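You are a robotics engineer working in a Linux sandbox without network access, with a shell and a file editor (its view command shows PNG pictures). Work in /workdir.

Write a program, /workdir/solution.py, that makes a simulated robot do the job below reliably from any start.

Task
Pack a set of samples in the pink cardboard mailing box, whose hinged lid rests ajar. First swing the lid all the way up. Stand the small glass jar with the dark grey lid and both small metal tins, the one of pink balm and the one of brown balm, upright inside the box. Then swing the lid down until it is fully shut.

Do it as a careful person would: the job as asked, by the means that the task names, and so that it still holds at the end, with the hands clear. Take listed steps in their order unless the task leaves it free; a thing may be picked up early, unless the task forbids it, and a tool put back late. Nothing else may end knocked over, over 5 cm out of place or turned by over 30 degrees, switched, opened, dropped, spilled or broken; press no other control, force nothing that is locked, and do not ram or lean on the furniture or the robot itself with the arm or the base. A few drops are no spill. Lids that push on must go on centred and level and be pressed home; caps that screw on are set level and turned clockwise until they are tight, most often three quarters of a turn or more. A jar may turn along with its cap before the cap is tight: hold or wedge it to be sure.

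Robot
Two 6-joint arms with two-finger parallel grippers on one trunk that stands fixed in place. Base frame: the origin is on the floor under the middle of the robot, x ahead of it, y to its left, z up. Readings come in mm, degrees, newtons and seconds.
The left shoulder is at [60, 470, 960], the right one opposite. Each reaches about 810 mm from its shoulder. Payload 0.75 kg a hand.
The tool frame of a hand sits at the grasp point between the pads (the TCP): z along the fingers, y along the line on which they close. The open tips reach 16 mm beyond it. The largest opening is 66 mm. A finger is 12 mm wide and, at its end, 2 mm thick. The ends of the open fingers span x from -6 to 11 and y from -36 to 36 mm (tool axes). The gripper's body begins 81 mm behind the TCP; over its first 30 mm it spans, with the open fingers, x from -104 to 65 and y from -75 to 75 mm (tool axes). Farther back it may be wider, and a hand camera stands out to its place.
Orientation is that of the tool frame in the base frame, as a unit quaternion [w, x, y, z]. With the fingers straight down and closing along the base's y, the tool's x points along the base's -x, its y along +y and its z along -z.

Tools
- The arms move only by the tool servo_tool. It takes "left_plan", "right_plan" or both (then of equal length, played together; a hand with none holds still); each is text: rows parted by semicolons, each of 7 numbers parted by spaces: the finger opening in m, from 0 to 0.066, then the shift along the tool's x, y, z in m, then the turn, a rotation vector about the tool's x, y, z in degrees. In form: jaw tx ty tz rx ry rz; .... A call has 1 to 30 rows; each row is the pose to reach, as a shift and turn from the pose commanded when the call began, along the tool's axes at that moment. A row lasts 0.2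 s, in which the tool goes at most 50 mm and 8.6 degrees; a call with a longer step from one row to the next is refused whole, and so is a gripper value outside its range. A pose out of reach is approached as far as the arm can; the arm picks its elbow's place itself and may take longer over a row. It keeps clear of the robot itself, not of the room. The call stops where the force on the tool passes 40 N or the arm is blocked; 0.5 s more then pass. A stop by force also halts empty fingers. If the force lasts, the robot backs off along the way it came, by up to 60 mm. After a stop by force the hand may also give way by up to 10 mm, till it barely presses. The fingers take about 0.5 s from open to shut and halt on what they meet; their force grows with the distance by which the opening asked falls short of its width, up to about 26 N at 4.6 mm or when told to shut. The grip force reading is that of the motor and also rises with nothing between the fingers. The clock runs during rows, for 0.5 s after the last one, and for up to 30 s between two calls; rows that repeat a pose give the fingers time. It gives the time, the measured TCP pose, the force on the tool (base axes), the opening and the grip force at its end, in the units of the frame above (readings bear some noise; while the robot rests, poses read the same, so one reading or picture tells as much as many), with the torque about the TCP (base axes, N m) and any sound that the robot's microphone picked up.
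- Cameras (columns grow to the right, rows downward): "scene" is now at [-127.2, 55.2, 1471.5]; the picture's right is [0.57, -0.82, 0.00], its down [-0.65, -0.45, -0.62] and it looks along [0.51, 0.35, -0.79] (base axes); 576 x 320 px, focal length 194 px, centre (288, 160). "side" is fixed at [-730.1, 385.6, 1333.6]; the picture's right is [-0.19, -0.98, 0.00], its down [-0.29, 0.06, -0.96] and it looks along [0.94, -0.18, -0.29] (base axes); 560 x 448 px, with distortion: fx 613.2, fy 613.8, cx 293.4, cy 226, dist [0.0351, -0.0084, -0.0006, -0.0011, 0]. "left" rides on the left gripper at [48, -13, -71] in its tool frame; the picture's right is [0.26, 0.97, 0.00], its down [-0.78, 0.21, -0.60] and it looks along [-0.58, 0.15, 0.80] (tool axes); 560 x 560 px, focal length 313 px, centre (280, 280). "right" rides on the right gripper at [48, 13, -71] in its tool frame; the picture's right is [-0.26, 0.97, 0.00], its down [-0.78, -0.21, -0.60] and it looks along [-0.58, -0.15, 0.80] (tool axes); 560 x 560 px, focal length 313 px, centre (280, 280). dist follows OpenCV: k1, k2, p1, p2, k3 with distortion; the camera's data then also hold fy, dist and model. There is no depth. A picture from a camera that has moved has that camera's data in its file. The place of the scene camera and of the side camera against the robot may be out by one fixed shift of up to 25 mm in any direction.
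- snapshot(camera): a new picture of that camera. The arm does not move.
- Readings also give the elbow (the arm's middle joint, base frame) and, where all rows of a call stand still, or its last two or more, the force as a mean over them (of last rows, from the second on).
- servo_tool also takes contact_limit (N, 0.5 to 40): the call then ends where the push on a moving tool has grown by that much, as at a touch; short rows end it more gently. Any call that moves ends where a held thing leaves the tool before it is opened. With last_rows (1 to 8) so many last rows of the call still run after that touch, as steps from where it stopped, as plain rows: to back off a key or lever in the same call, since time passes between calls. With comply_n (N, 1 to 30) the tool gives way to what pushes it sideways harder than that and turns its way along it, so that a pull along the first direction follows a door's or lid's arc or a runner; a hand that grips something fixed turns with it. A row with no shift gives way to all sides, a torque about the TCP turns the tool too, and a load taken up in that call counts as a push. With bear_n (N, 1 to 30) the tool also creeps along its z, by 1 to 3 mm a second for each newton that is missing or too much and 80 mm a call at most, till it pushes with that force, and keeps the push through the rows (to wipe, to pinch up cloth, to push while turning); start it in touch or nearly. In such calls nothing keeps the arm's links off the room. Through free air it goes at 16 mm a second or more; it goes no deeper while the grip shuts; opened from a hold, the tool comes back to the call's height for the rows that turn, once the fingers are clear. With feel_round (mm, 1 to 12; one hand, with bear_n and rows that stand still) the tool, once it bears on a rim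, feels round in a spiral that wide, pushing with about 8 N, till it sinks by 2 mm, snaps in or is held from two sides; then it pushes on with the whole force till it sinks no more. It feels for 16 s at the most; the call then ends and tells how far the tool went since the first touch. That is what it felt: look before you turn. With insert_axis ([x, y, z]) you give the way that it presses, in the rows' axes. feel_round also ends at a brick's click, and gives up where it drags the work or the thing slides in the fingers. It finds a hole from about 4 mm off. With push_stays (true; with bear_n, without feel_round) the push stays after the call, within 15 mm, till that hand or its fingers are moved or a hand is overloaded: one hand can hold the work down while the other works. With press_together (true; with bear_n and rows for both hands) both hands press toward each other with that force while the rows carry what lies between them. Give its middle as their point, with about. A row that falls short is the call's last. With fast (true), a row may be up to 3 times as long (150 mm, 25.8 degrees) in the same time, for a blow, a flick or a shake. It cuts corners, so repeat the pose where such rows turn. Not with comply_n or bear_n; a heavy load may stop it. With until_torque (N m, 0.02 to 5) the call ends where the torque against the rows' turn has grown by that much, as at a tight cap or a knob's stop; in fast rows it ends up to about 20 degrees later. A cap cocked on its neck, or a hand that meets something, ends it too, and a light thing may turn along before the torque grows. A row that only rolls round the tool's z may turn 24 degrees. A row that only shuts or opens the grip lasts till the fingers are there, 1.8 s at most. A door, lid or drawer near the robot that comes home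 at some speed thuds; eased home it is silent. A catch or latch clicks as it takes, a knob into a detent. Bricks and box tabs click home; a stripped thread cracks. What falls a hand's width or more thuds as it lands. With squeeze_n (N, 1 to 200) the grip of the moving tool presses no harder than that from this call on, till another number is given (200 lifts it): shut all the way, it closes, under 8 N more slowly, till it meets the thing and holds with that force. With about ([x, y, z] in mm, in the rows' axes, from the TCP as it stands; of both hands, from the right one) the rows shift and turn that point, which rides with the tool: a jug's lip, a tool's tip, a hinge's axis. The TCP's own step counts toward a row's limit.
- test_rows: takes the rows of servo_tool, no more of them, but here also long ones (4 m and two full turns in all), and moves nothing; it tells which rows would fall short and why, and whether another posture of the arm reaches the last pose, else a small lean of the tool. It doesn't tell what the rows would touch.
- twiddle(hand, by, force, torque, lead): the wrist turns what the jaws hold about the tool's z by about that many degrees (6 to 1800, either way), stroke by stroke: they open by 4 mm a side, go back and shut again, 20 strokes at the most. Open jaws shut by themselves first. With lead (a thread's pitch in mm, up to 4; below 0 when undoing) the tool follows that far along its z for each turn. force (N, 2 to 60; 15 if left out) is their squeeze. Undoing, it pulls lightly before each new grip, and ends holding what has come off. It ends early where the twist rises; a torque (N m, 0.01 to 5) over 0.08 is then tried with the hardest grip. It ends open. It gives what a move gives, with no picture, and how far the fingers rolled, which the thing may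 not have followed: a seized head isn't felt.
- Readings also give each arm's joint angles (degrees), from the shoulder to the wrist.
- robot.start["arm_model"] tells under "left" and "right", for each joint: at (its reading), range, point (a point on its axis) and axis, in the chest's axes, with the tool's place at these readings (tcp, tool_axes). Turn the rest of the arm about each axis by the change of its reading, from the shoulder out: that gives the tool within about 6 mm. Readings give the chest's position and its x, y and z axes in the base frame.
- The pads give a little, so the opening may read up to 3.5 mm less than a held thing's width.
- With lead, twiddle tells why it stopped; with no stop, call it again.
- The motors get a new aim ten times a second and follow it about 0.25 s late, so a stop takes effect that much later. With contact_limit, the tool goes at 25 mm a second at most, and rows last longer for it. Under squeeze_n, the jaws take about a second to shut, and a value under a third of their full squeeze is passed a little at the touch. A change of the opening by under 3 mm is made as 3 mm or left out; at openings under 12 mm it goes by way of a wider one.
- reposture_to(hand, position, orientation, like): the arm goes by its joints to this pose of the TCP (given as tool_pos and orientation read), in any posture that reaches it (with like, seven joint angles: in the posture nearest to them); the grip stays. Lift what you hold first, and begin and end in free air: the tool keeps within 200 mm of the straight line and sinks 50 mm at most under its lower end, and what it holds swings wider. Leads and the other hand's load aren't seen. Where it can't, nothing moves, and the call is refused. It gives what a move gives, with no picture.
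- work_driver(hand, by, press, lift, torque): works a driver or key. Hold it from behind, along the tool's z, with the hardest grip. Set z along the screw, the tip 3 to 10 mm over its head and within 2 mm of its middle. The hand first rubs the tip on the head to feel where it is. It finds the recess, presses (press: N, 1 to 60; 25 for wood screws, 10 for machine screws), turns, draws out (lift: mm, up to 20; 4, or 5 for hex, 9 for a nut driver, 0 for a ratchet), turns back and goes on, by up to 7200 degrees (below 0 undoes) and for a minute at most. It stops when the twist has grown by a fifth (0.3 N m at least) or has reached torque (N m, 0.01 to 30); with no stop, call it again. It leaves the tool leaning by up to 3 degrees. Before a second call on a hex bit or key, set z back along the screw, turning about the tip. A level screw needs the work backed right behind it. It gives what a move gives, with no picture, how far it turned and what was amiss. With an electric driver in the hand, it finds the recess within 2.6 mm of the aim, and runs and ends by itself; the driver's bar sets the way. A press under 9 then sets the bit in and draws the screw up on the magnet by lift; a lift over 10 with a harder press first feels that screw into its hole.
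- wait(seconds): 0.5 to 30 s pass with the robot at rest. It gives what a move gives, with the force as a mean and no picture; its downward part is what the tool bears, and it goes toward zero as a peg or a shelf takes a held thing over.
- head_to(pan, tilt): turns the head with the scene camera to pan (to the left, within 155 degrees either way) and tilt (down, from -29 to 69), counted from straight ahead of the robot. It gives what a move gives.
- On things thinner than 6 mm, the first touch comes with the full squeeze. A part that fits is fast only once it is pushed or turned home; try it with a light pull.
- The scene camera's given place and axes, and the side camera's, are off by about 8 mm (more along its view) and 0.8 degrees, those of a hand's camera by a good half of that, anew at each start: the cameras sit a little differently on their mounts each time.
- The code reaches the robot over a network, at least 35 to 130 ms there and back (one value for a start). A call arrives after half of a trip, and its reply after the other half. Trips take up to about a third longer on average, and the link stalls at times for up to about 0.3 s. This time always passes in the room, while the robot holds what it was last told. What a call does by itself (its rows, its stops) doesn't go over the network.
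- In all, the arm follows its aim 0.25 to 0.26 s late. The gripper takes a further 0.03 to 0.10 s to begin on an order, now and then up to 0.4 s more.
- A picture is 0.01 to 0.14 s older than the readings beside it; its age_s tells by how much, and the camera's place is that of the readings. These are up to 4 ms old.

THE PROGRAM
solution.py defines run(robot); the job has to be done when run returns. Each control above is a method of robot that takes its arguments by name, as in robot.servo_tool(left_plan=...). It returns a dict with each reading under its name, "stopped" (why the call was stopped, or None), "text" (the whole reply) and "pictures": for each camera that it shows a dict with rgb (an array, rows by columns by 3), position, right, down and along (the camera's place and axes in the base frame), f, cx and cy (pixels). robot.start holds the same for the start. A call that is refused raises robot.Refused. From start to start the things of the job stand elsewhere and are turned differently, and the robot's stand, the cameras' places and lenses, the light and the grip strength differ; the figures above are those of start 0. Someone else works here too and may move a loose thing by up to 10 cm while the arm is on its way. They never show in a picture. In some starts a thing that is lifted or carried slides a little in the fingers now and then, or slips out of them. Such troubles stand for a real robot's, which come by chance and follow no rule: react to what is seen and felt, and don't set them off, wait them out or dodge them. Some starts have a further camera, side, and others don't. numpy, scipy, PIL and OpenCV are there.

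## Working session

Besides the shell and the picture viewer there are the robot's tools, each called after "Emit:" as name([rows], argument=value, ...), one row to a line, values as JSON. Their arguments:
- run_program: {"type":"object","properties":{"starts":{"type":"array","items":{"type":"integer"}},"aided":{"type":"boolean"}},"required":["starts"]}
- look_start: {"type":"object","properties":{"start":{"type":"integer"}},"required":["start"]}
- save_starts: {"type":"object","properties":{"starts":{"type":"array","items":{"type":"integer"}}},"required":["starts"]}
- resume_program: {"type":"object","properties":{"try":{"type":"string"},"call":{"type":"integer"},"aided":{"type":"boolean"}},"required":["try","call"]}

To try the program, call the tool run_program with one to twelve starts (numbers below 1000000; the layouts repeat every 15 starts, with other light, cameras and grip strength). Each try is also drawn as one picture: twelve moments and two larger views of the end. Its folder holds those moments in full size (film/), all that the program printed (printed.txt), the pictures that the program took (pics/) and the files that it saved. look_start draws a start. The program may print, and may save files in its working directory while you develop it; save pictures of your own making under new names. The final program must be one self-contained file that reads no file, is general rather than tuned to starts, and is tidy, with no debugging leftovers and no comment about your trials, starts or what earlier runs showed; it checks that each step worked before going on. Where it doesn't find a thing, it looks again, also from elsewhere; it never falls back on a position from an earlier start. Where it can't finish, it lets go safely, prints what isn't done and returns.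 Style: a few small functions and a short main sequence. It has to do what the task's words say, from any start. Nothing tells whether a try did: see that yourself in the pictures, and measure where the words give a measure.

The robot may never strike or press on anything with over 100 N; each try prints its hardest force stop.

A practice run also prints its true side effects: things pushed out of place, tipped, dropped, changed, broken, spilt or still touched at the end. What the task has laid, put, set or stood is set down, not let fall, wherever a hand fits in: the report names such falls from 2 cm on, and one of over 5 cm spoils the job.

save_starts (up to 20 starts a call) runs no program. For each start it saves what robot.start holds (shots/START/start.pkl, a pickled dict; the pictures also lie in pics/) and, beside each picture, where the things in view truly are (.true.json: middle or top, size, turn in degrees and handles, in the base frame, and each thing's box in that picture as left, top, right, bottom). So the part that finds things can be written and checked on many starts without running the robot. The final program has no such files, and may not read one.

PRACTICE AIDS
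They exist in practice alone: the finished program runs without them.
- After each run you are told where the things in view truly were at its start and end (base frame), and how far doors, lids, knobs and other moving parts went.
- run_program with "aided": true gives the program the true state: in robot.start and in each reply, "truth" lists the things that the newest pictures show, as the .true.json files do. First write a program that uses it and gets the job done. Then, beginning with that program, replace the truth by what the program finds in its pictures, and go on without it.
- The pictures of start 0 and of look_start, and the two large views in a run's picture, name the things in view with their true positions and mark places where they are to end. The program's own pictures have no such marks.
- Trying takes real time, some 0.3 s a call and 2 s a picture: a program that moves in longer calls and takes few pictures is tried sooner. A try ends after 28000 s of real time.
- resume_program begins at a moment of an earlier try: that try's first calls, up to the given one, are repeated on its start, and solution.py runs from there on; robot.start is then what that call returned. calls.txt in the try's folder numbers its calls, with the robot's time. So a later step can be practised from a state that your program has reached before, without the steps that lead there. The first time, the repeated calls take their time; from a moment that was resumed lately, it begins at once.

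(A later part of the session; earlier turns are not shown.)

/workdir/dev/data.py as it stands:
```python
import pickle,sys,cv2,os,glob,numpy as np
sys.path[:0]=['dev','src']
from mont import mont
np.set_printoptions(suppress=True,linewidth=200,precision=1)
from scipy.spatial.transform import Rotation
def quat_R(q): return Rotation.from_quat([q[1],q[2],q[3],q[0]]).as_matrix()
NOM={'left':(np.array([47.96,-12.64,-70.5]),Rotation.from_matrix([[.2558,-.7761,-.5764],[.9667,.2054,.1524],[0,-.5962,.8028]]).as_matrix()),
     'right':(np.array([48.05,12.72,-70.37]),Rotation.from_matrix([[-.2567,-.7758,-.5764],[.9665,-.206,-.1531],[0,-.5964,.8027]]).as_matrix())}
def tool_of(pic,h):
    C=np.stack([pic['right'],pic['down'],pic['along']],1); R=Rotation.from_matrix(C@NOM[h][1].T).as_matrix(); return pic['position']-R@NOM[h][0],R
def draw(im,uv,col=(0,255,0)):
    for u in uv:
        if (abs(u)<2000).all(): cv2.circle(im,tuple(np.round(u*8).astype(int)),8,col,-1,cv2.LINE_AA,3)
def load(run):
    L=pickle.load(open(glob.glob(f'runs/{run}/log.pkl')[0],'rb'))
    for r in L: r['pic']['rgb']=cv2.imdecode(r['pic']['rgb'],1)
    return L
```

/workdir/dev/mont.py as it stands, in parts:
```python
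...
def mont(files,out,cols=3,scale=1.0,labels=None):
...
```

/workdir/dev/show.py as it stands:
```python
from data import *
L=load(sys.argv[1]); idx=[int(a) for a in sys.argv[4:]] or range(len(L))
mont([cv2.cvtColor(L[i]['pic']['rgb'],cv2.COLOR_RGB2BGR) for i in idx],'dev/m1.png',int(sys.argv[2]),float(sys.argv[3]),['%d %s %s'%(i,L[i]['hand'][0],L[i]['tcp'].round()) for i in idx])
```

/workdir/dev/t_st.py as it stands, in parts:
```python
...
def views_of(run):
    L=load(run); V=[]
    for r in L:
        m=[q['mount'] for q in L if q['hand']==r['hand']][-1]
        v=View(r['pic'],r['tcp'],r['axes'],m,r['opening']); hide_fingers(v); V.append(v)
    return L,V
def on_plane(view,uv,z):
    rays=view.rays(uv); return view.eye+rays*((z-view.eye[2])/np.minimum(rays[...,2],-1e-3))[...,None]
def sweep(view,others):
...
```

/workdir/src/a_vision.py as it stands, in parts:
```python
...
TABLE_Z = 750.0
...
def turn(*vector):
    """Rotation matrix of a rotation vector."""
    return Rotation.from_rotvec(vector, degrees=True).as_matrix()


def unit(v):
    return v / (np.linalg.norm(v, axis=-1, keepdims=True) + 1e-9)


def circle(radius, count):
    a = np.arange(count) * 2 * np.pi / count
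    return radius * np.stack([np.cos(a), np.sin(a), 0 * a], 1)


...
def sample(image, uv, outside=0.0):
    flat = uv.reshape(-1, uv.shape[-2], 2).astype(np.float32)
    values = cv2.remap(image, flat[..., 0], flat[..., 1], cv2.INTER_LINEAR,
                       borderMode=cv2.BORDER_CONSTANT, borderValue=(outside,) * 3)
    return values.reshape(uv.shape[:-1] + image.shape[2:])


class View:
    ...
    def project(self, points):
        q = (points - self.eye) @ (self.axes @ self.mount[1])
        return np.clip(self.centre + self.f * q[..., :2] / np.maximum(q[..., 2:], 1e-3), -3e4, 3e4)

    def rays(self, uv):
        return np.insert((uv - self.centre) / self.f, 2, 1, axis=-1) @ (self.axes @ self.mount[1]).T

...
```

Emit:
run_program(starts=[7,1,3,2], aided=true)

```text
start 7: the program ran to its end; ended at 61 s after 44 calls; force stops 0; side effects: none; picture: runs/007_start7/film.png
truly, at the start (base frame, mm): pink mailer lid middle [403.0, 330.0, 847.0], turned to 29.3 degrees (shut 0.0, open 130.0); sample jar middle [360.0, 110.0, 774.0], turned -90.0 degrees; pink mailer inside top [400.0, 330.0, 753.0], turned -90.0 degrees; balm tin middle [369.0, -122.0, 771.0], turned 26.0 degrees; balm tin middle [471.0, 109.0, 771.0], turned 86.0 degrees; airbrush air slider middle [504.0, 17.0, 864.0], slid to 0.0 (shut 0.0, open 18.0); lid middle [360.0, 110.0, 795.0], turned -90.0 degrees; airbrush middle [471.0, 25.0, 814.0], turned -120.0 degrees; glass cleaner spray trigger middle [430.0, -253.0, 975.0], turned to -0.0 degrees (shut 0.0, open 20.0); air hose middle [471.0, -89.0, 763.0]; airbrush holder middle [480.0, 20.0, 767.0], turned -120.0 degrees; airbrush compressor power switch middle [596.0, -111.0, 898.0], slid to 0.0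 (shut 0.0, open 18.0); glass cleaner spray middle [430.0, -290.0, 885.0], turned -90.0 degrees; pink mailer middle [400.0, 330.0, 780.0], turned -90.0 degrees; airbrush compressor vent valve middle [643.0, -150.0, 939.0], turned to 0.0 degrees (shut 0.0, open 90.0); eye shadow palette lid middle [556.0, 546.0, 805.0], turned to 105.0 degrees (shut 0.0, open 125.0)
truly, at the end (base frame, mm): pink mailer lid middle [512.0, 329.0, 866.0], turned to 130.0 degrees (shut 0.0, open 130.0); sample jar middle [360.0, 110.0, 774.0], turned -90.0 degrees; pink mailer inside top [401.0, 330.0, 753.0], turned -91.0 degrees; balm tin middle [369.0, -122.0, 771.0], turned 26.0 degrees; balm tin middle [471.0, 109.0, 771.0], turned 86.0 degrees; airbrush air slider middle [504.0, 17.0, 864.0], slid to 0.0 (shut 0.0, open 18.0); airbrush middle [471.0, 25.0, 814.0], turned -120.0 degrees; lid middle [360.0, 110.0, 795.0], turned -90.0 degrees; airbrush compressor power switch middle [596.0, -111.0, 898.0], slid to 0.0 (shut 0.0, open 18.0); glass cleaner spray trigger middle [430.0, -253.0, 975.0], turned to -0.0 degrees (shut 0.0, open 20.0); airbrush holder middle [480.0, 20.0, 767.0], turned -120.0 degrees; air hose middle [471.0, -89.0, 763.0]; airbrush compressor vent valve middle [643.0, -150.0, 939.0], turned to 0.0 degrees (shut 0.0, open 90.0); glass cleaner spray middle [430.0, -290.0, 885.0], turned -90.0 degrees; spray test board middle [698.0, 10.0, 816.0], turned -90.0 degrees; airbrush compressor middle [670.0, -150.0, 840.0], turned -90.0 degrees
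truly, parts that move: pink mailer lid turns from 0 (shut) to 130 (open) degrees: 29.3 at the start, 29.3 to 130 on the way, 130 at the end; airbrush air slider slides from 0 (shut) to 18 (open) mm: 0 at the start, 0 to 0 on the way, 0 at the end; glass cleaner spray trigger turns from 0 (shut) to 20 (open) degrees: -0 at the start, -0 to -0 on the way, -0 at the end; airbrush compressor power switch slides from 0 (shut) to 18 (open) mm: 0 at the start, 0 to 0 on the way, 0 at the end; airbrush compressor vent valve turns from 0 (shut) to 90 (open) degrees: 0 at the start, 0 to 0 on the way, 0 at the end; eye shadow palette lid turns from 0 (shut) to 125 (open) degrees: 105 at the start, 105 to 105 on the way, 105 at the end

start 1: the program ran to its end; ended at 56 s after 42 calls; force stops 0; side effects: none; picture: runs/007_start1/film.png
truly, at the start (base frame, mm): pink mailer lid middle [453.0, 330.0, 847.0], turned to 29.3 degrees (shut 0.0, open 130.0); sample jar middle [410.0, 110.0, 774.0], turned -90.0 degrees; pink mailer inside top [450.0, 330.0, 753.0], turned -90.0 degrees; balm tin middle [411.0, 35.0, 771.0], turned 174.0 degrees; balm tin middle [489.0, 123.0, 771.0], turned -85.0 degrees; glass cleaner spray trigger middle [480.0, -253.0, 975.0], turned to -0.0 degrees (shut 0.0, open 20.0); glass cleaner spray middle [480.0, -290.0, 885.0], turned -90.0 degrees; card reader middle [530.0, -460.0, 761.0], turned -78.0 degrees; pink mailer middle [450.0, 330.0, 780.0], turned -90.0 degrees; eye shadow palette lid middle [606.0, 546.0, 805.0], turned to 105.0 degrees (shut 0.0, open 125.0); eye shadow palette middle [550.0, 540.0, 756.0], turned -84.0 degrees; lip gloss middle [530.0, 690.0, 802.0], turned -90.0 degrees; lip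 gloss middle [500.0, 730.0, 802.0], turned -90.0 degrees; airbrush compressor vent valve middle [693.0, -150.0, 939.0], turned to 0.0 degrees (shut 0.0, open 90.0); lip gloss middle [530.0, 770.0, 802.0], turned -90.0 degrees
truly, at the end (base frame, mm): pink mailer lid middle [561.0, 329.0, 866.0], turned to 130.0 degrees (shut 0.0, open 130.0); sample jar middle [410.0, 110.0, 774.0], turned -90.0 degrees; pink mailer inside top [450.0, 330.0, 753.0], turned -90.0 degrees; balm tin middle [411.0, 35.0, 771.0], turned 174.0 degrees; balm tin middle [489.0, 123.0, 771.0], turned -85.0 degrees; airbrush air slider middle [554.0, 17.0, 864.0], slid to 0.0 (shut 0.0, open 18.0); airbrush middle [521.0, 25.0, 814.0], turned -120.0 degrees; lid middle [410.0, 110.0, 795.0], turned -90.0 degrees; airbrush holder middle [530.0, 20.0, 767.0], turned -120.0 degrees; airbrush compressor power switch middle [646.0, -111.0, 898.0], slid to 0.0 (shut 0.0, open 18.0); air hose middle [521.0, -89.0, 763.0]; glass cleaner spray trigger middle [480.0, -253.0, 975.0], turned to -0.0 degrees (shut 0.0, open 20.0); airbrush compressor vent valve middle [693.0, -150.0, 939.0], turned to 0.0 degrees (shut 0.0, open 90.0); microfibre cloth middle [635.0, 167.0, 753.0], its own corners [[562.0, 246.0, 754.0], [558.0, 99.0, 753.0], [705.0, 91.0, 755.0], [709.0, 238.0, 754.0]], 100% lying open; glass cleaner spray middle [480.0, -290.0, 885.0], turned -90.0 degrees; spray test board middle [748.0, 10.0, 816.0], turned -90.0 degrees
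truly, parts that move: pink mailer lid turns from 0 (shut) to 130 (open) degrees: 29.3 at the start, 29.3 to 130 on the way, 130 at the end; glass cleaner spray trigger turns from 0 (shut) to 20 (open) degrees: -0 at the start, -0 to -0 on the way, -0 at the end; eye shadow palette lid turns from 0 (shut) to 125 (open) degrees: 105 at the start, 105 to 105 on the way, 105 at the end; airbrush compressor vent valve turns from 0 (shut) to 90 (open) degrees: 0 at the start, 0 to 0 on the way, 0 at the end; airbrush air slider slides from 0 (shut) to 18 (open) mm: 0 at the start, 0 to 0 on the way, 0 at the end; bulb mirror power switch slides from 0 (shut) to 18 (open) mm: 0 at the start, 0 to 0 on the way, 0 at the end; airbrush compressor power switch slides from 0 (shut) to 18 (open) mm: 0 at the start, 0 to 0 on the way, 0 at the end

start 3: the program ran to its end; ended at 59 s after 46 calls; force stops 0; side effects: none; picture: runs/007_start3/film.png
truly, at the start (base frame, mm): pink mailer lid middle [353.0, 330.0, 847.0], turned to 29.3 degrees (shut 0.0, open 130.0); sample jar middle [310.0, 110.0, 774.0], turned -90.0 degrees; pink mailer inside top [350.0, 330.0, 753.0], turned -90.0 degrees; balm tin middle [303.0, -160.0, 771.0], turned -17.0 degrees; balm tin middle [310.0, 182.0, 771.0], turned 83.0 degrees; glass cleaner spray trigger middle [380.0, -253.0, 975.0], turned to -0.0 degrees (shut 0.0, open 20.0); glass cleaner spray middle [380.0, -290.0, 885.0], turned -90.0 degrees; card reader middle [430.0, -460.0, 761.0], turned -78.0 degrees; eye shadow palette lid middle [506.0, 546.0, 805.0], turned to 105.0 degrees (shut 0.0, open 125.0); pink mailer middle [350.0, 330.0, 780.0], turned -90.0 degrees; eye shadow palette middle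 [450.0, 540.0, 756.0], turned -84.0 degrees; airbrush compressor vent valve middle [593.0, -150.0, 939.0], turned to 0.0 degrees (shut 0.0, open 90.0); card reader charger middle [680.0, -450.0, 768.0], turned -90.0 degrees; lip gloss middle [430.0, 690.0, 802.0], turned -90.0 degrees; lip gloss middle [400.0, 730.0, 802.0], turned -90.0 degrees; airbrush compressor power switch middle [546.0, -111.0, 898.0], slid to 0.0 (shut 0.0, open 18.0)
truly, at the end (base frame, mm): pink mailer lid middle [462.0, 330.0, 866.0], turned to 130.0 degrees (shut 0.0, open 130.0); sample jar middle [310.0, 110.0, 774.0], turned -90.0 degrees; pink mailer inside top [352.0, 329.0, 753.0], turned -89.0 degrees; balm tin middle [303.0, -160.0, 771.0], turned -17.0 degrees; balm tin middle [310.0, 182.0, 771.0], turned 83.0 degrees; airbrush air slider middle [454.0, 17.0, 864.0], slid to 0.0 (shut 0.0, open 18.0); glass cleaner spray trigger middle [380.0, -253.0, 975.0], turned to -0.0 degrees (shut 0.0, open 20.0); airbrush middle [421.0, 25.0, 814.0], turned -120.0 degrees; airbrush compressor power switch middle [546.0, -111.0, 898.0], slid to 0.0 (shut 0.0, open 18.0); air hose middle [421.0, -89.0, 763.0]; lid middle [310.0, 110.0, 795.0], turned -90.0 degrees; airbrush holder middle [430.0, 20.0, 767.0], turned -120.0 degrees; airbrush compressor vent valve middle [593.0, -150.0, 939.0], turned to 0.0 degrees (shut 0.0, open 90.0); glass cleaner spray middle [380.0, -290.0, 885.0], turned -90.0 degrees; airbrush compressor middle [620.0, -150.0, 840.0], turned -90.0 degrees; card reader middle [430.0, -460.0, 761.0], turned -78.0 degrees
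truly, parts that move: pink mailer lid turns from 0 (shut) to 130 (open) degrees: 29.3 at the start, 29.3 to 130 on the way, 130 at the end; glass cleaner spray trigger turns from 0 (shut) to 20 (open) degrees: -0 at the start, -0 to -0 on the way, -0 at the end; eye shadow palette lid turns from 0 (shut) to 125 (open) degrees: 105 at the start, 105 to 105 on the way, 105 at the end; airbrush compressor vent valve turns from 0 (shut) to 90 (open) degrees: 0 at the start, 0 to 0 on the way, 0 at the end; airbrush compressor power switch slides from 0 (shut) to 18 (open) mm: 0 at the start, 0 to 0 on the way, 0 at the end; airbrush air slider slides from 0 (shut) to 18 (open) mm: 0 at the start, 0 to 0 on the way, 0 at the end; bulb mirror power switch slides from 0 (shut) to 18 (open) mm: 0 at the start, 0 to 0 on the way, 0 at the end

start 2: the program ran to its end; ended at 60 s after 42 calls; force stops 0; side effects: none; picture: runs/007_start2/film.png
truly, at the start (base frame, mm): pink mailer lid middle [453.0, 330.0, 847.0], turned to 29.3 degrees (shut 0.0, open 130.0); sample jar middle [410.0, 110.0, 774.0], turned -90.0 degrees; pink mailer inside top [450.0, 330.0, 753.0], turned -90.0 degrees; balm tin middle [392.0, -5.0, 771.0], turned 64.0 degrees; balm tin middle [427.0, 170.0, 771.0], turned 92.0 degrees; lid middle [410.0, 110.0, 795.0], turned -90.0 degrees; airbrush air slider middle [554.0, 17.0, 864.0], slid to 0.0 (shut 0.0, open 18.0); airbrush middle [521.0, 25.0, 814.0], turned -120.0 degrees; glass cleaner spray trigger middle [480.0, -253.0, 975.0], turned to -0.0 degrees (shut 0.0, open 20.0); airbrush holder middle [530.0, 20.0, 767.0], turned -120.0 degrees; air hose middle [521.0, -89.0, 763.0]; airbrush compressor power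 switch middle [646.0, -111.0, 898.0], slid to 0.0 (shut 0.0, open 18.0); glass cleaner spray middle [480.0, -290.0, 885.0], turned -90.0 degrees; pink mailer middle [450.0, 330.0, 780.0], turned -90.0 degrees
truly, at the end (base frame, mm): pink mailer lid middle [562.0, 330.0, 866.0], turned to 130.0 degrees (shut 0.0, open 130.0); sample jar middle [410.0, 110.0, 774.0], turned -90.0 degrees; pink mailer inside top [451.0, 330.0, 753.0], turned -90.0 degrees; balm tin middle [392.0, -5.0, 771.0], turned 64.0 degrees; balm tin middle [427.0, 170.0, 771.0], turned 92.0 degrees; airbrush air slider middle [554.0, 17.0, 864.0], slid to 0.0 (shut 0.0, open 18.0); airbrush middle [521.0, 25.0, 814.0], turned -120.0 degrees; lid middle [410.0, 110.0, 795.0], turned -90.0 degrees; airbrush holder middle [530.0, 20.0, 767.0], turned -120.0 degrees; airbrush compressor power switch middle [646.0, -111.0, 898.0], slid to 0.0 (shut 0.0, open 18.0); air hose middle [521.0, -89.0, 763.0]; glass cleaner spray trigger middle [480.0, -253.0, 975.0], turned to -0.0 degrees (shut 0.0, open 20.0); airbrush compressor vent valve middle [693.0, -150.0, 939.0], turned to 0.0 degrees (shut 0.0, open 90.0); microfibre cloth middle [635.0, 167.0, 753.0], its own corners [[562.0, 246.0, 754.0], [558.0, 99.0, 753.0], [705.0, 91.0, 755.0], [709.0, 238.0, 754.0]], 100% lying open; glass cleaner spray middle [480.0, -290.0, 885.0], turned -90.0 degrees; spray test board middle [748.0, 10.0, 816.0], turned -90.0 degrees
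truly, parts that move: pink mailer lid turns from 0 (shut) to 130 (open) degrees: 29.3 at the start, 29.3 to 130 on the way, 130 at the end; airbrush air slider slides from 0 (shut) to 18 (open) mm: 0 at the start, 0 to 0 on the way, 0 at the end; glass cleaner spray trigger turns from 0 (shut) to 20 (open) degrees: -0 at the start, -0 to -0 on the way, -0 at the end; airbrush compressor power switch slides from 0 (shut) to 18 (open) mm: 0 at the start, 0 to 0 on the way, 0 at the end; eye shadow palette lid turns from 0 (shut) to 125 (open) degrees: 105 at the start, 105 to 105 on the way, 105 at the end; airbrush compressor vent valve turns from 0 (shut) to 90 (open) degrees: 0 at the start, 0 to 0 on the way, 0 at the end
```

```bash
cd /workdir; grep -h fit runs/007_*/dbg.txt; cat runs/007_start3/dbg.txt | tail -48 | cut -c1-110 | grep -v look; python dev/show.py 007_start7 4 0.7 0 2 3 4 5 6 8 10 12 14 16 18
```

```text
fit [0.5 6.6 4.3] 0.1430416660287509 29.118524373665377 [-2.   0.2  0. ] 0.9259259259259259 108
fit [-6.1  2.5 -4.1] 0.7464682477705085 30.766845586125342 [-2.4  0.5  0. ] 0.9736842105263158 76
fit [-3.6 -0.9 -2.6] 0.8740727461454134 30.034862774671108 [-2.9 -0.5  0. ] 0.9393939393939394 99
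fit [ 1.3  4.3 -0.9] -1.5643492031610955 29.42897915560214 [-3.3 -0.7  0. ] 0.9375 112
fit [-10.3   4.9  -7.8] -2.3117210514194855 31.15661039575246 [-2.5 -0.   0. ] 0.7368421052631579 76
fit [-9.8  0.2 -5.1] -1.9466265125987923 30.090575562116058 [-2.8 -1.1  0. ] 0.9787234042553191 94
fit [4.  8.2 1.2] 0.2844031604748841 29.16711669295764 [-4.   0.2  0. ] 0.9217391304347826 115
fit [-7.6  8.2 -5. ] -0.3950318901861851 30.628277826122957 [-2.9 -1.1  0. ] 0.9577464788732394 71
fit [-7.3 -0.6 -3.4] -0.6637851735749011 29.92014247560748 [-3.3 -2.3  0. ] 0.97 100
fit [-2.3 -3.2  2.2] 0.2765973599433194 29.33801376445848 [ 1.1 -0.7  0. ] 0.9369369369369369 111
fit [ 1.7 -0.3 -3.9] 0.20887990269324758 31.281266115951844 [1.5 0.9 0. ] 0.9351851851851852 108
fit [ 12.4 -24.   -4.1] 0.2843920396832416 23.553926098774483 [ 0.7 -0.7  0. ] 0.8349514563106796 103
   #4 l to [ 260.  330. 1020.] h-15 err [-0.2 -1.1 -0.2] 0.4 w 65.9 lid 29.3
fit [4.  8.2 1.2] 0.2844031604748841 29.16711669295764 [-4.   0.2  0. ] 0.9217391304347826 115
   #6 l to [ 320.  390. 1040.] h-75 err [0.2 0.4 1. ] 0.3 w 65.9 lid 29.3
fit [-7.6  8.2 -5. ] -0.3950318901861851 30.628277826122957 [-2.9 -1.1  0. ] 0.9577464788732394 71
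   #8 l to [ 320.  440. 1020.] h-75 err [-2.5 -0.8 -0.2] 0.3 w 65.9 lid 29.3
fit [-7.3 -0.6 -3.4] -0.6637851735749011 29.92014247560748 [-3.3 -2.3  0. ] 0.97 100
   #10 l to [217.6 357.6 974.5] h0 err [-0.7  0.8 -0.6] 0.5 w 65.9 lid 29.3
   #11 l to [238.5 357.7 869.8] h0 err [ 0.3 -1.4 -0.4] 0.5 w 65.9 lid 29.3
   #14 l to [291.6 357.9 855.5] h0 err [ 1.4 -0.   1.1] 0.3 w 0.0 lid 29.3
      TRUE pink mailer [353. 330. 784.] -90.0 4
   #15 l to [492.4 358.9 909.3] h0 err [-1.3  1.2 -3.3] 0.4 w 0.0 lid 130.0
      TRUE pink mailer [352. 329. 780.] -89.0 0
   #16 l to [ 407.6  358.5 1004.5] h0 err [-1.6  1.3 -1.1] 0.3 w 65.9 lid 130.0
   #17 l to [ 260.  330. 1020.] h-15 err [-2.2  1.1 -1.4] 0.3 w 65.9 lid 130.0
   #19 l to [ 350.  470. 1000.] h-75 err [-0.3  0.5  0.6] 0.3 w 65.9 lid 130.0
   #21 l to [ 330.  430. 1000.] h-75 err [0.1 2.  1. ] 0.3 w 65.9 lid 130.0
   #23 l to [ 350.  390. 1000.] h-75 err [ 2.6 -0.7 -0.4] 0.4 w 65.9 lid 130.0
   #25 l to [ 330.  350. 1000.] h-75 err [0.9 0.  0.6] 0.3 w 65.9 lid 130.0
   #27 l to [ 350.  310. 1000.] h-75 err [0.9 1.4 0.1] 0.3 w 65.9 lid 130.0
   #29 l to [ 330.  270. 1000.] h-75 err [-1.7  0.4 -1.7] 0.2 w 65.9 lid 130.0
   #31 l to [ 350.  230. 1000.] h-75 err [-2.2  0.  -0.5] 0.1 w 65.9 lid 130.0
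   #33 l to [ 330.  190. 1000.] h-75 err [-0.5 -1.3  0.6] 0.2 w 65.9 lid 130.0
   #35 l to [ 350.  150. 1000.] h-75 err [ 1.   0.1 -0.2] 0.2 w 65.9 lid 130.0
   #37 l to [ 330.  110. 1000.] h-75 err [0.3 0.6 0.5] 0.4 w 65.9 lid 130.0
   #39 l to [ 350.   70. 1000.] h-75 err [ 0.   1.3 -1.8] 0.7 w 65.9 lid 130.0
   #41 l to [ 330.   30. 1000.] h-75 err [-1.4 -0.2 -1.4] 0.1 w 65.9 lid 130.0
   #43 l to [ 350.  -10. 1000.] h-75 err [ 0.5 -0.7 -0.4] 0.1 w 65.9 lid 130.0
   #45 l to [ 330.  -50. 1000.] h-75 err [-0.8 -0.3  0.6] 0.2 w 65.9 lid 130.0
```

View /workdir/dev/m1.png

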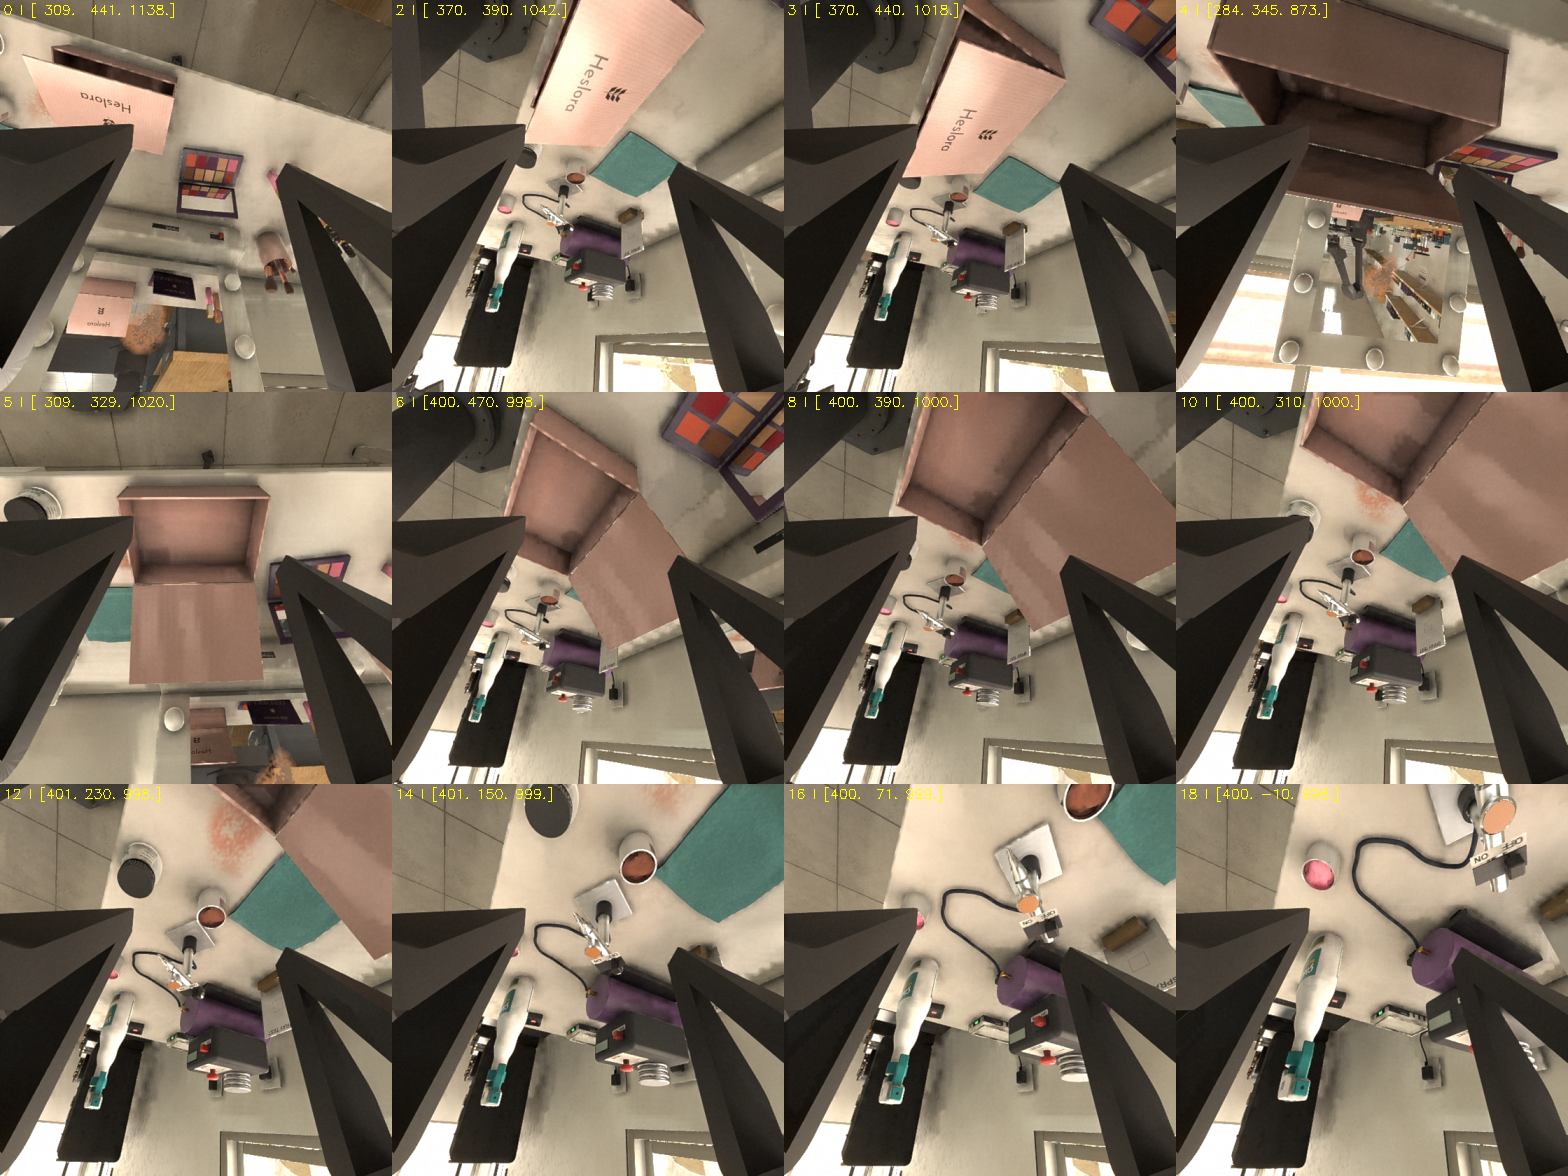

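```bash
cd /workdir; cat > dev/t_st2.py <<'E'
from t_st import *
def stereo(a,b):
    corners=np.float32([[200,60],[360,60],[360,220],[200,220]])
    H=cv2.getPerspectiveTransform(corners,np.float32(b.project(on_plane(a,corners,TABLE_Z+60))))
    def grey(v): return np.clip(128+150*(v.light-cv2.GaussianBlur(v.light,(0,0),12)),0,255).astype(np.uint8)
    first,second=grey(a),cv2.warpPerspective(grey(b),H,a.light.shape[::-1],flags=cv2.INTER_LINEAR|cv2.WARP_INVERSE_MAP)
    uv=cv2.goodFeaturesToTrack(first,600,0.01,4,mask=a.clear.astype(np.uint8))
    there,_,_=cv2.calcOpticalFlowPyrLK(first,second,uv,None,winSize=(13,13),maxLevel=2)
    back,_,err=cv2.calcOpticalFlowPyrLK(second,first,there,None,winSize=(13,13),maxLevel=2)
    there=cv2.perspectiveTransform(there,H)[:,0]; uv=uv[:,0]
    r,s=unit(a.rays(uv)),unit(b.rays(there)); base=b.eye-a.eye
    n=np.cross(r,s); nn=(n*n).sum(1)+1e-12
    depth=(np.cross(base,s)*n).sum(1)/nn; miss=np.abs(n@base)/np.sqrt(nn)
    good=(np.linalg.norm(back[:,0]-uv,axis=1)<0.7)&(miss<2)&(sample(b.clear,there)>0.99)&(depth>100)&(depth<400)&(nn>0.08**2)&(err[:,0]<20)
    return a.eye+r[good]*depth[good,None]
def plot(P,b,tr):
    im=np.full((700,420,3),255,np.uint8); P=P[np.argsort(P[:,2])]
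    col=cv2.applyColorMap(np.clip((P[:,2]-730)/200*255,0,255).astype(np.uint8)[:,None],cv2.COLORMAP_JET)[:,0]
    f=lambda p:(int((p[0]-b[0]+120)*1.2),int((b[1]-30-p[1])*1.2))
    for p,c in zip(P,col): cv2.circle(im,f(p),2,tuple(int(a) for a in c),-1)
    for k,v in tr.items():
        if k!='lid' and k!='pink mailer': cv2.circle(im,f(v[0]),25,(0,0,0),1)
    for p in([19,-275],[104,-313]): cv2.drawMarker(im,f(b[:2]+p),(0,0,0))
    return im
if __name__=='__main__':
  ims=[];ims2=[]
  for run in('007_start7','007_start1','007_start3','007_start2'):
    L,V=views_of(run); b=L[-1]['true']['pink mailer'][0]
    t=time.time(); P=np.vstack([stereo(V[i],V[j]) for i in range(10,len(V)) for j in(i-1,i+1) if j<len(V)]); print(len(P),time.time()-t)
    P=P[P[:,2]>720]
    from scipy.spatial import cKDTree
    P=P[cKDTree(P).query(P,4)[0][:,-1]<9]
    ims.append(plot(P,b,L[-1]['true']))
    t=time.time(); P=np.vstack([sweep(V[i],[V[i-1],V[i+1]])[0] for i in range(10,len(V)-1)]); print(len(P),time.time()-t)
    ims2.append(plot(P,b,L[-1]['true']))
  mont(ims+ims2,'dev/m1.png',4,0.9)
E
python dev/t_st2.py
```

```text
744 0.3153085708618164
11997 7.37807559967041
699 0.2684605121612549
13787 5.686880588531494
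295 0.30851244926452637
10773 7.674911022186279
84 0.2466881275177002
7420 5.8747148513793945
```

View /workdir/dev/m1.png

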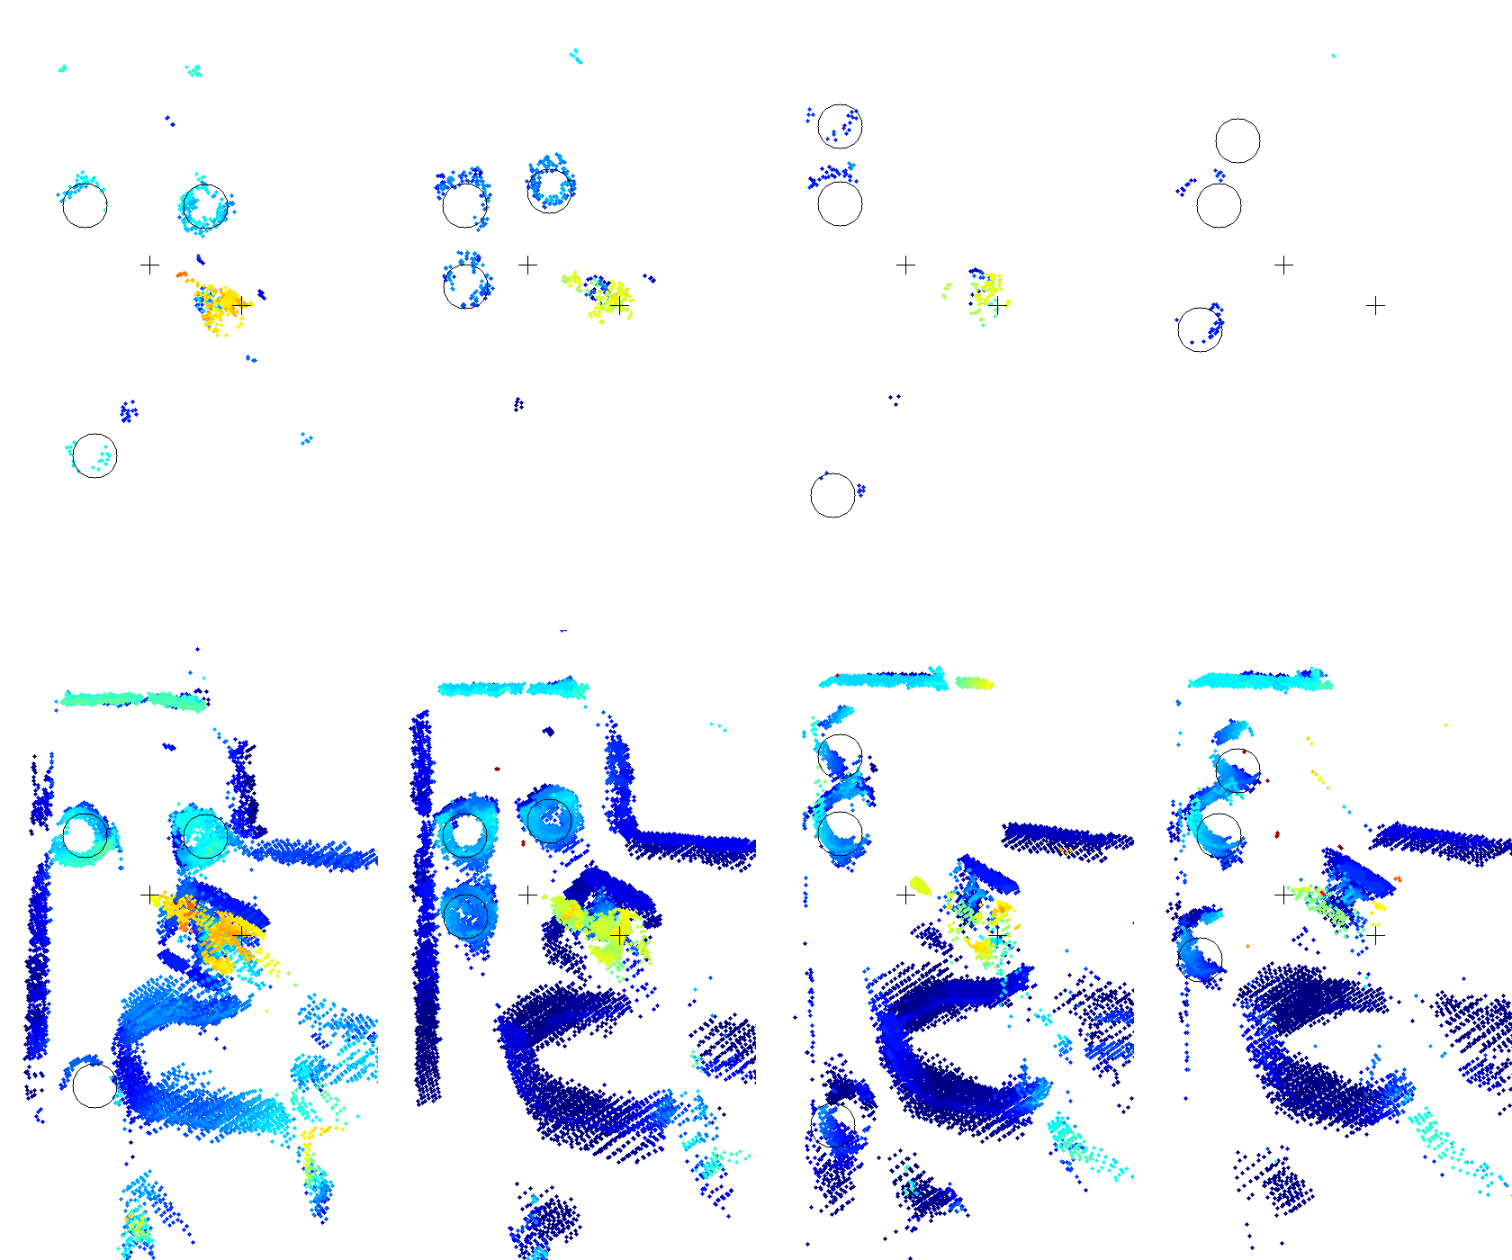

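```bash
cd /workdir; cat > dev/t_st3.py <<'E'
from t_st2 import *
from scipy.optimize import least_squares
from scipy.spatial import cKDTree
def match(a,b):
    corners=np.float32([[200,60],[360,60],[360,220],[200,220]])
    H=cv2.getPerspectiveTransform(corners,np.float32(b.project(on_plane(a,corners,TABLE_Z+60))))
    def grey(v): return np.clip(128+150*(v.light-cv2.GaussianBlur(v.light,(0,0),12)),0,255).astype(np.uint8)
    first,second=grey(a),cv2.warpPerspective(grey(b),H,a.light.shape[::-1],flags=cv2.INTER_LINEAR|cv2.WARP_INVERSE_MAP)
    uv=cv2.goodFeaturesToTrack(first,600,0.01,4,mask=cv2.erode(a.clear.astype(np.uint8),np.ones((9,9))))
    there,_,_=cv2.calcOpticalFlowPyrLK(first,second,uv,None,winSize=(13,13),maxLevel=2)
    back,_,err=cv2.calcOpticalFlowPyrLK(second,first,there,None,winSize=(13,13),maxLevel=2)
    there=cv2.perspectiveTransform(there,H)[:,0]; uv=uv[:,0]
    good=(np.linalg.norm(back[:,0]-uv,axis=1)<0.7)&(sample(b.clear,there)>0.99)&(err[:,0]<20)
    return np.stack(np.broadcast_arrays(a.eye,b.eye,unit(a.rays(uv)),unit(b.rays(there))),1)[good]
def cross(M,x):
    e,f,r,s=M.transpose(1,0,2); T=turn(*x); r,s=r@T.T,s@T.T; base=f-e
    n=np.cross(r,s); nn=(n*n).sum(1)+1e-12
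    depth=(np.cross(base,s)*n).sum(1)/nn; miss=(n*base).sum(1)/np.sqrt(nn)
    return e+r*depth[:,None],miss,depth,nn
if __name__=='__main__':
  ims=[]
  for run in('007_start7','007_start1','007_start3','007_start2'):
    L,V=views_of(run); b=L[-1]['true']['pink mailer'][0]
    Ms=[match(V[i],V[j]) for i in range(10,len(V)) for j in(i-1,i+1) if j<len(V)]; M=np.vstack(Ms)
    P,miss,depth,nn=cross(M,[0,0,0]); ok=(depth>100)&(depth<400)&(nn>0.08**2)&(abs(miss)<8)
    M=M[ok]; x=least_squares(lambda x:np.r_[cross(M,x)[1],x/3],np.zeros(3),loss='cauchy',f_scale=0.7).x
    P,miss,_,_=cross(M,x); print(run,len(M),x,np.percentile(abs(miss),[50,80]), [round(float(np.median(cross(m,x)[1])),1) for m in Ms[::2]])
    P=P[abs(miss)<2]
    P=P[cKDTree(P).query(P,4)[0][:,-1]<9]
    for k,v in L[-1]['true'].items():
        if 'tin' in k or 'jar' in k: q=P[np.linalg.norm((P-v[0])[:,:2],axis=1)<32]; print('  ',k,len(q),np.percentile(q[:,2],[50,80]) if len(q) else '')
    ims.append(plot(P,b,L[-1]['true']))
  mont(ims,'dev/m1.png',4,0.9)
E
python dev/t_st3.py
```

```text
007_start7 921 [ 1.9 -3.2 -0.4] [0.4 1. ] [-1.0, -0.2, -0.3, 0.7, 0.7, -0.1, 0.0, -0.8, -0.5]
   sample jar 24 [781.3 795. ]
   tin0 17 [799.6 801.2]
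   tin1 175 [796.4 803.2]
007_start1 870 [-3.5  0.9 -0. ] [0.5 1. ] [-0.1, 0.3, -0.0, 1.0, -0.2, -0.5, 0.8, -1.4]
   sample jar 102 [798.  804.1]
   tin0 111 [796.9 801.3]
   tin1 204 [794.3 798.5]
007_start3 802 [-3.5  3.8  2.1] [0.6 1.1] [-0.1, 0.1, -0.8, -0.1, 0.5, 1.4, 0.4, 0.9, -0.5, 2.3]
   sample jar 32 [777.9 781.2]
   tin0 35 [790.8 795.8]
   tin1 43 [812.7 814.2]
007_start2 852 [-2.7  1.7  3.6] [0.4 0.8] [0.7, -0.6, 0.5, 0.2, 1.0, 0.7, 0.1, 1.2]
   sample jar 65 [782.4 791.8]
   tin0 103 [782.3 798.1]
   tin1 171 [790.9 800.8]
```

View /workdir/dev/m1.png

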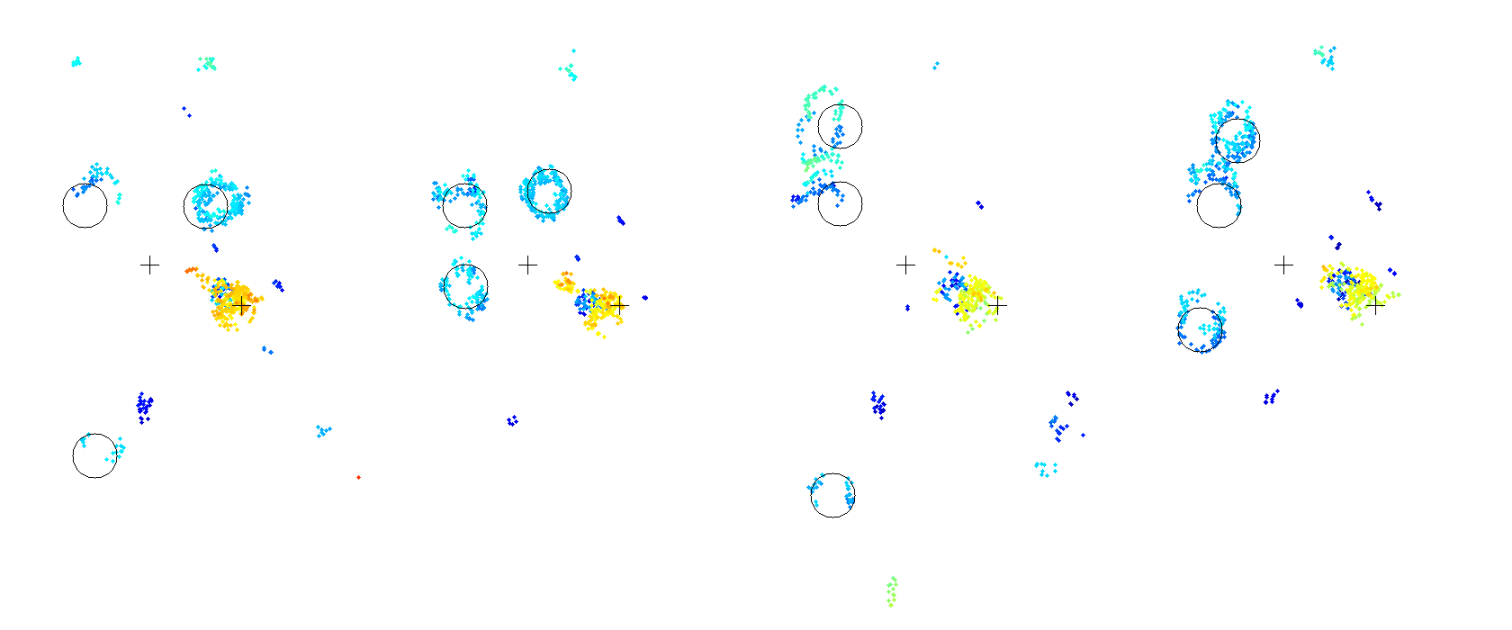

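```bash
cd /workdir; cat > dev/t_crop.py <<'E'
from t_st3 import *
ims=[]
for run in('007_start7','007_start1','007_start3','007_start2'):
    L,V=views_of(run)
    for k,t in L[-1]['true'].items():
        if not('tin' in k or 'jar' in k): continue
        c=t[0]+[0,0,22]; got=[]
        for i in range(6,len(V)):
            uv=V[i].project(c[None])[0]
            if 25<uv[0]<535 and 25<uv[1]<300 and V[i].clear[int(uv[1]),int(uv[0])]: got.append((i,uv))
        for i,uv in [got[j] for j in (0,len(got)//2,-1)]:
            im=cv2.getRectSubPix(cv2.cvtColor(L[i]['pic']['rgb'],cv2.COLOR_RGB2BGR),(100,100),tuple(map(float,uv))); ims.append(im)
mont(ims,'dev/m1.png',9,1.8)
E
python dev/t_crop.py
```

```text
(no output)
```

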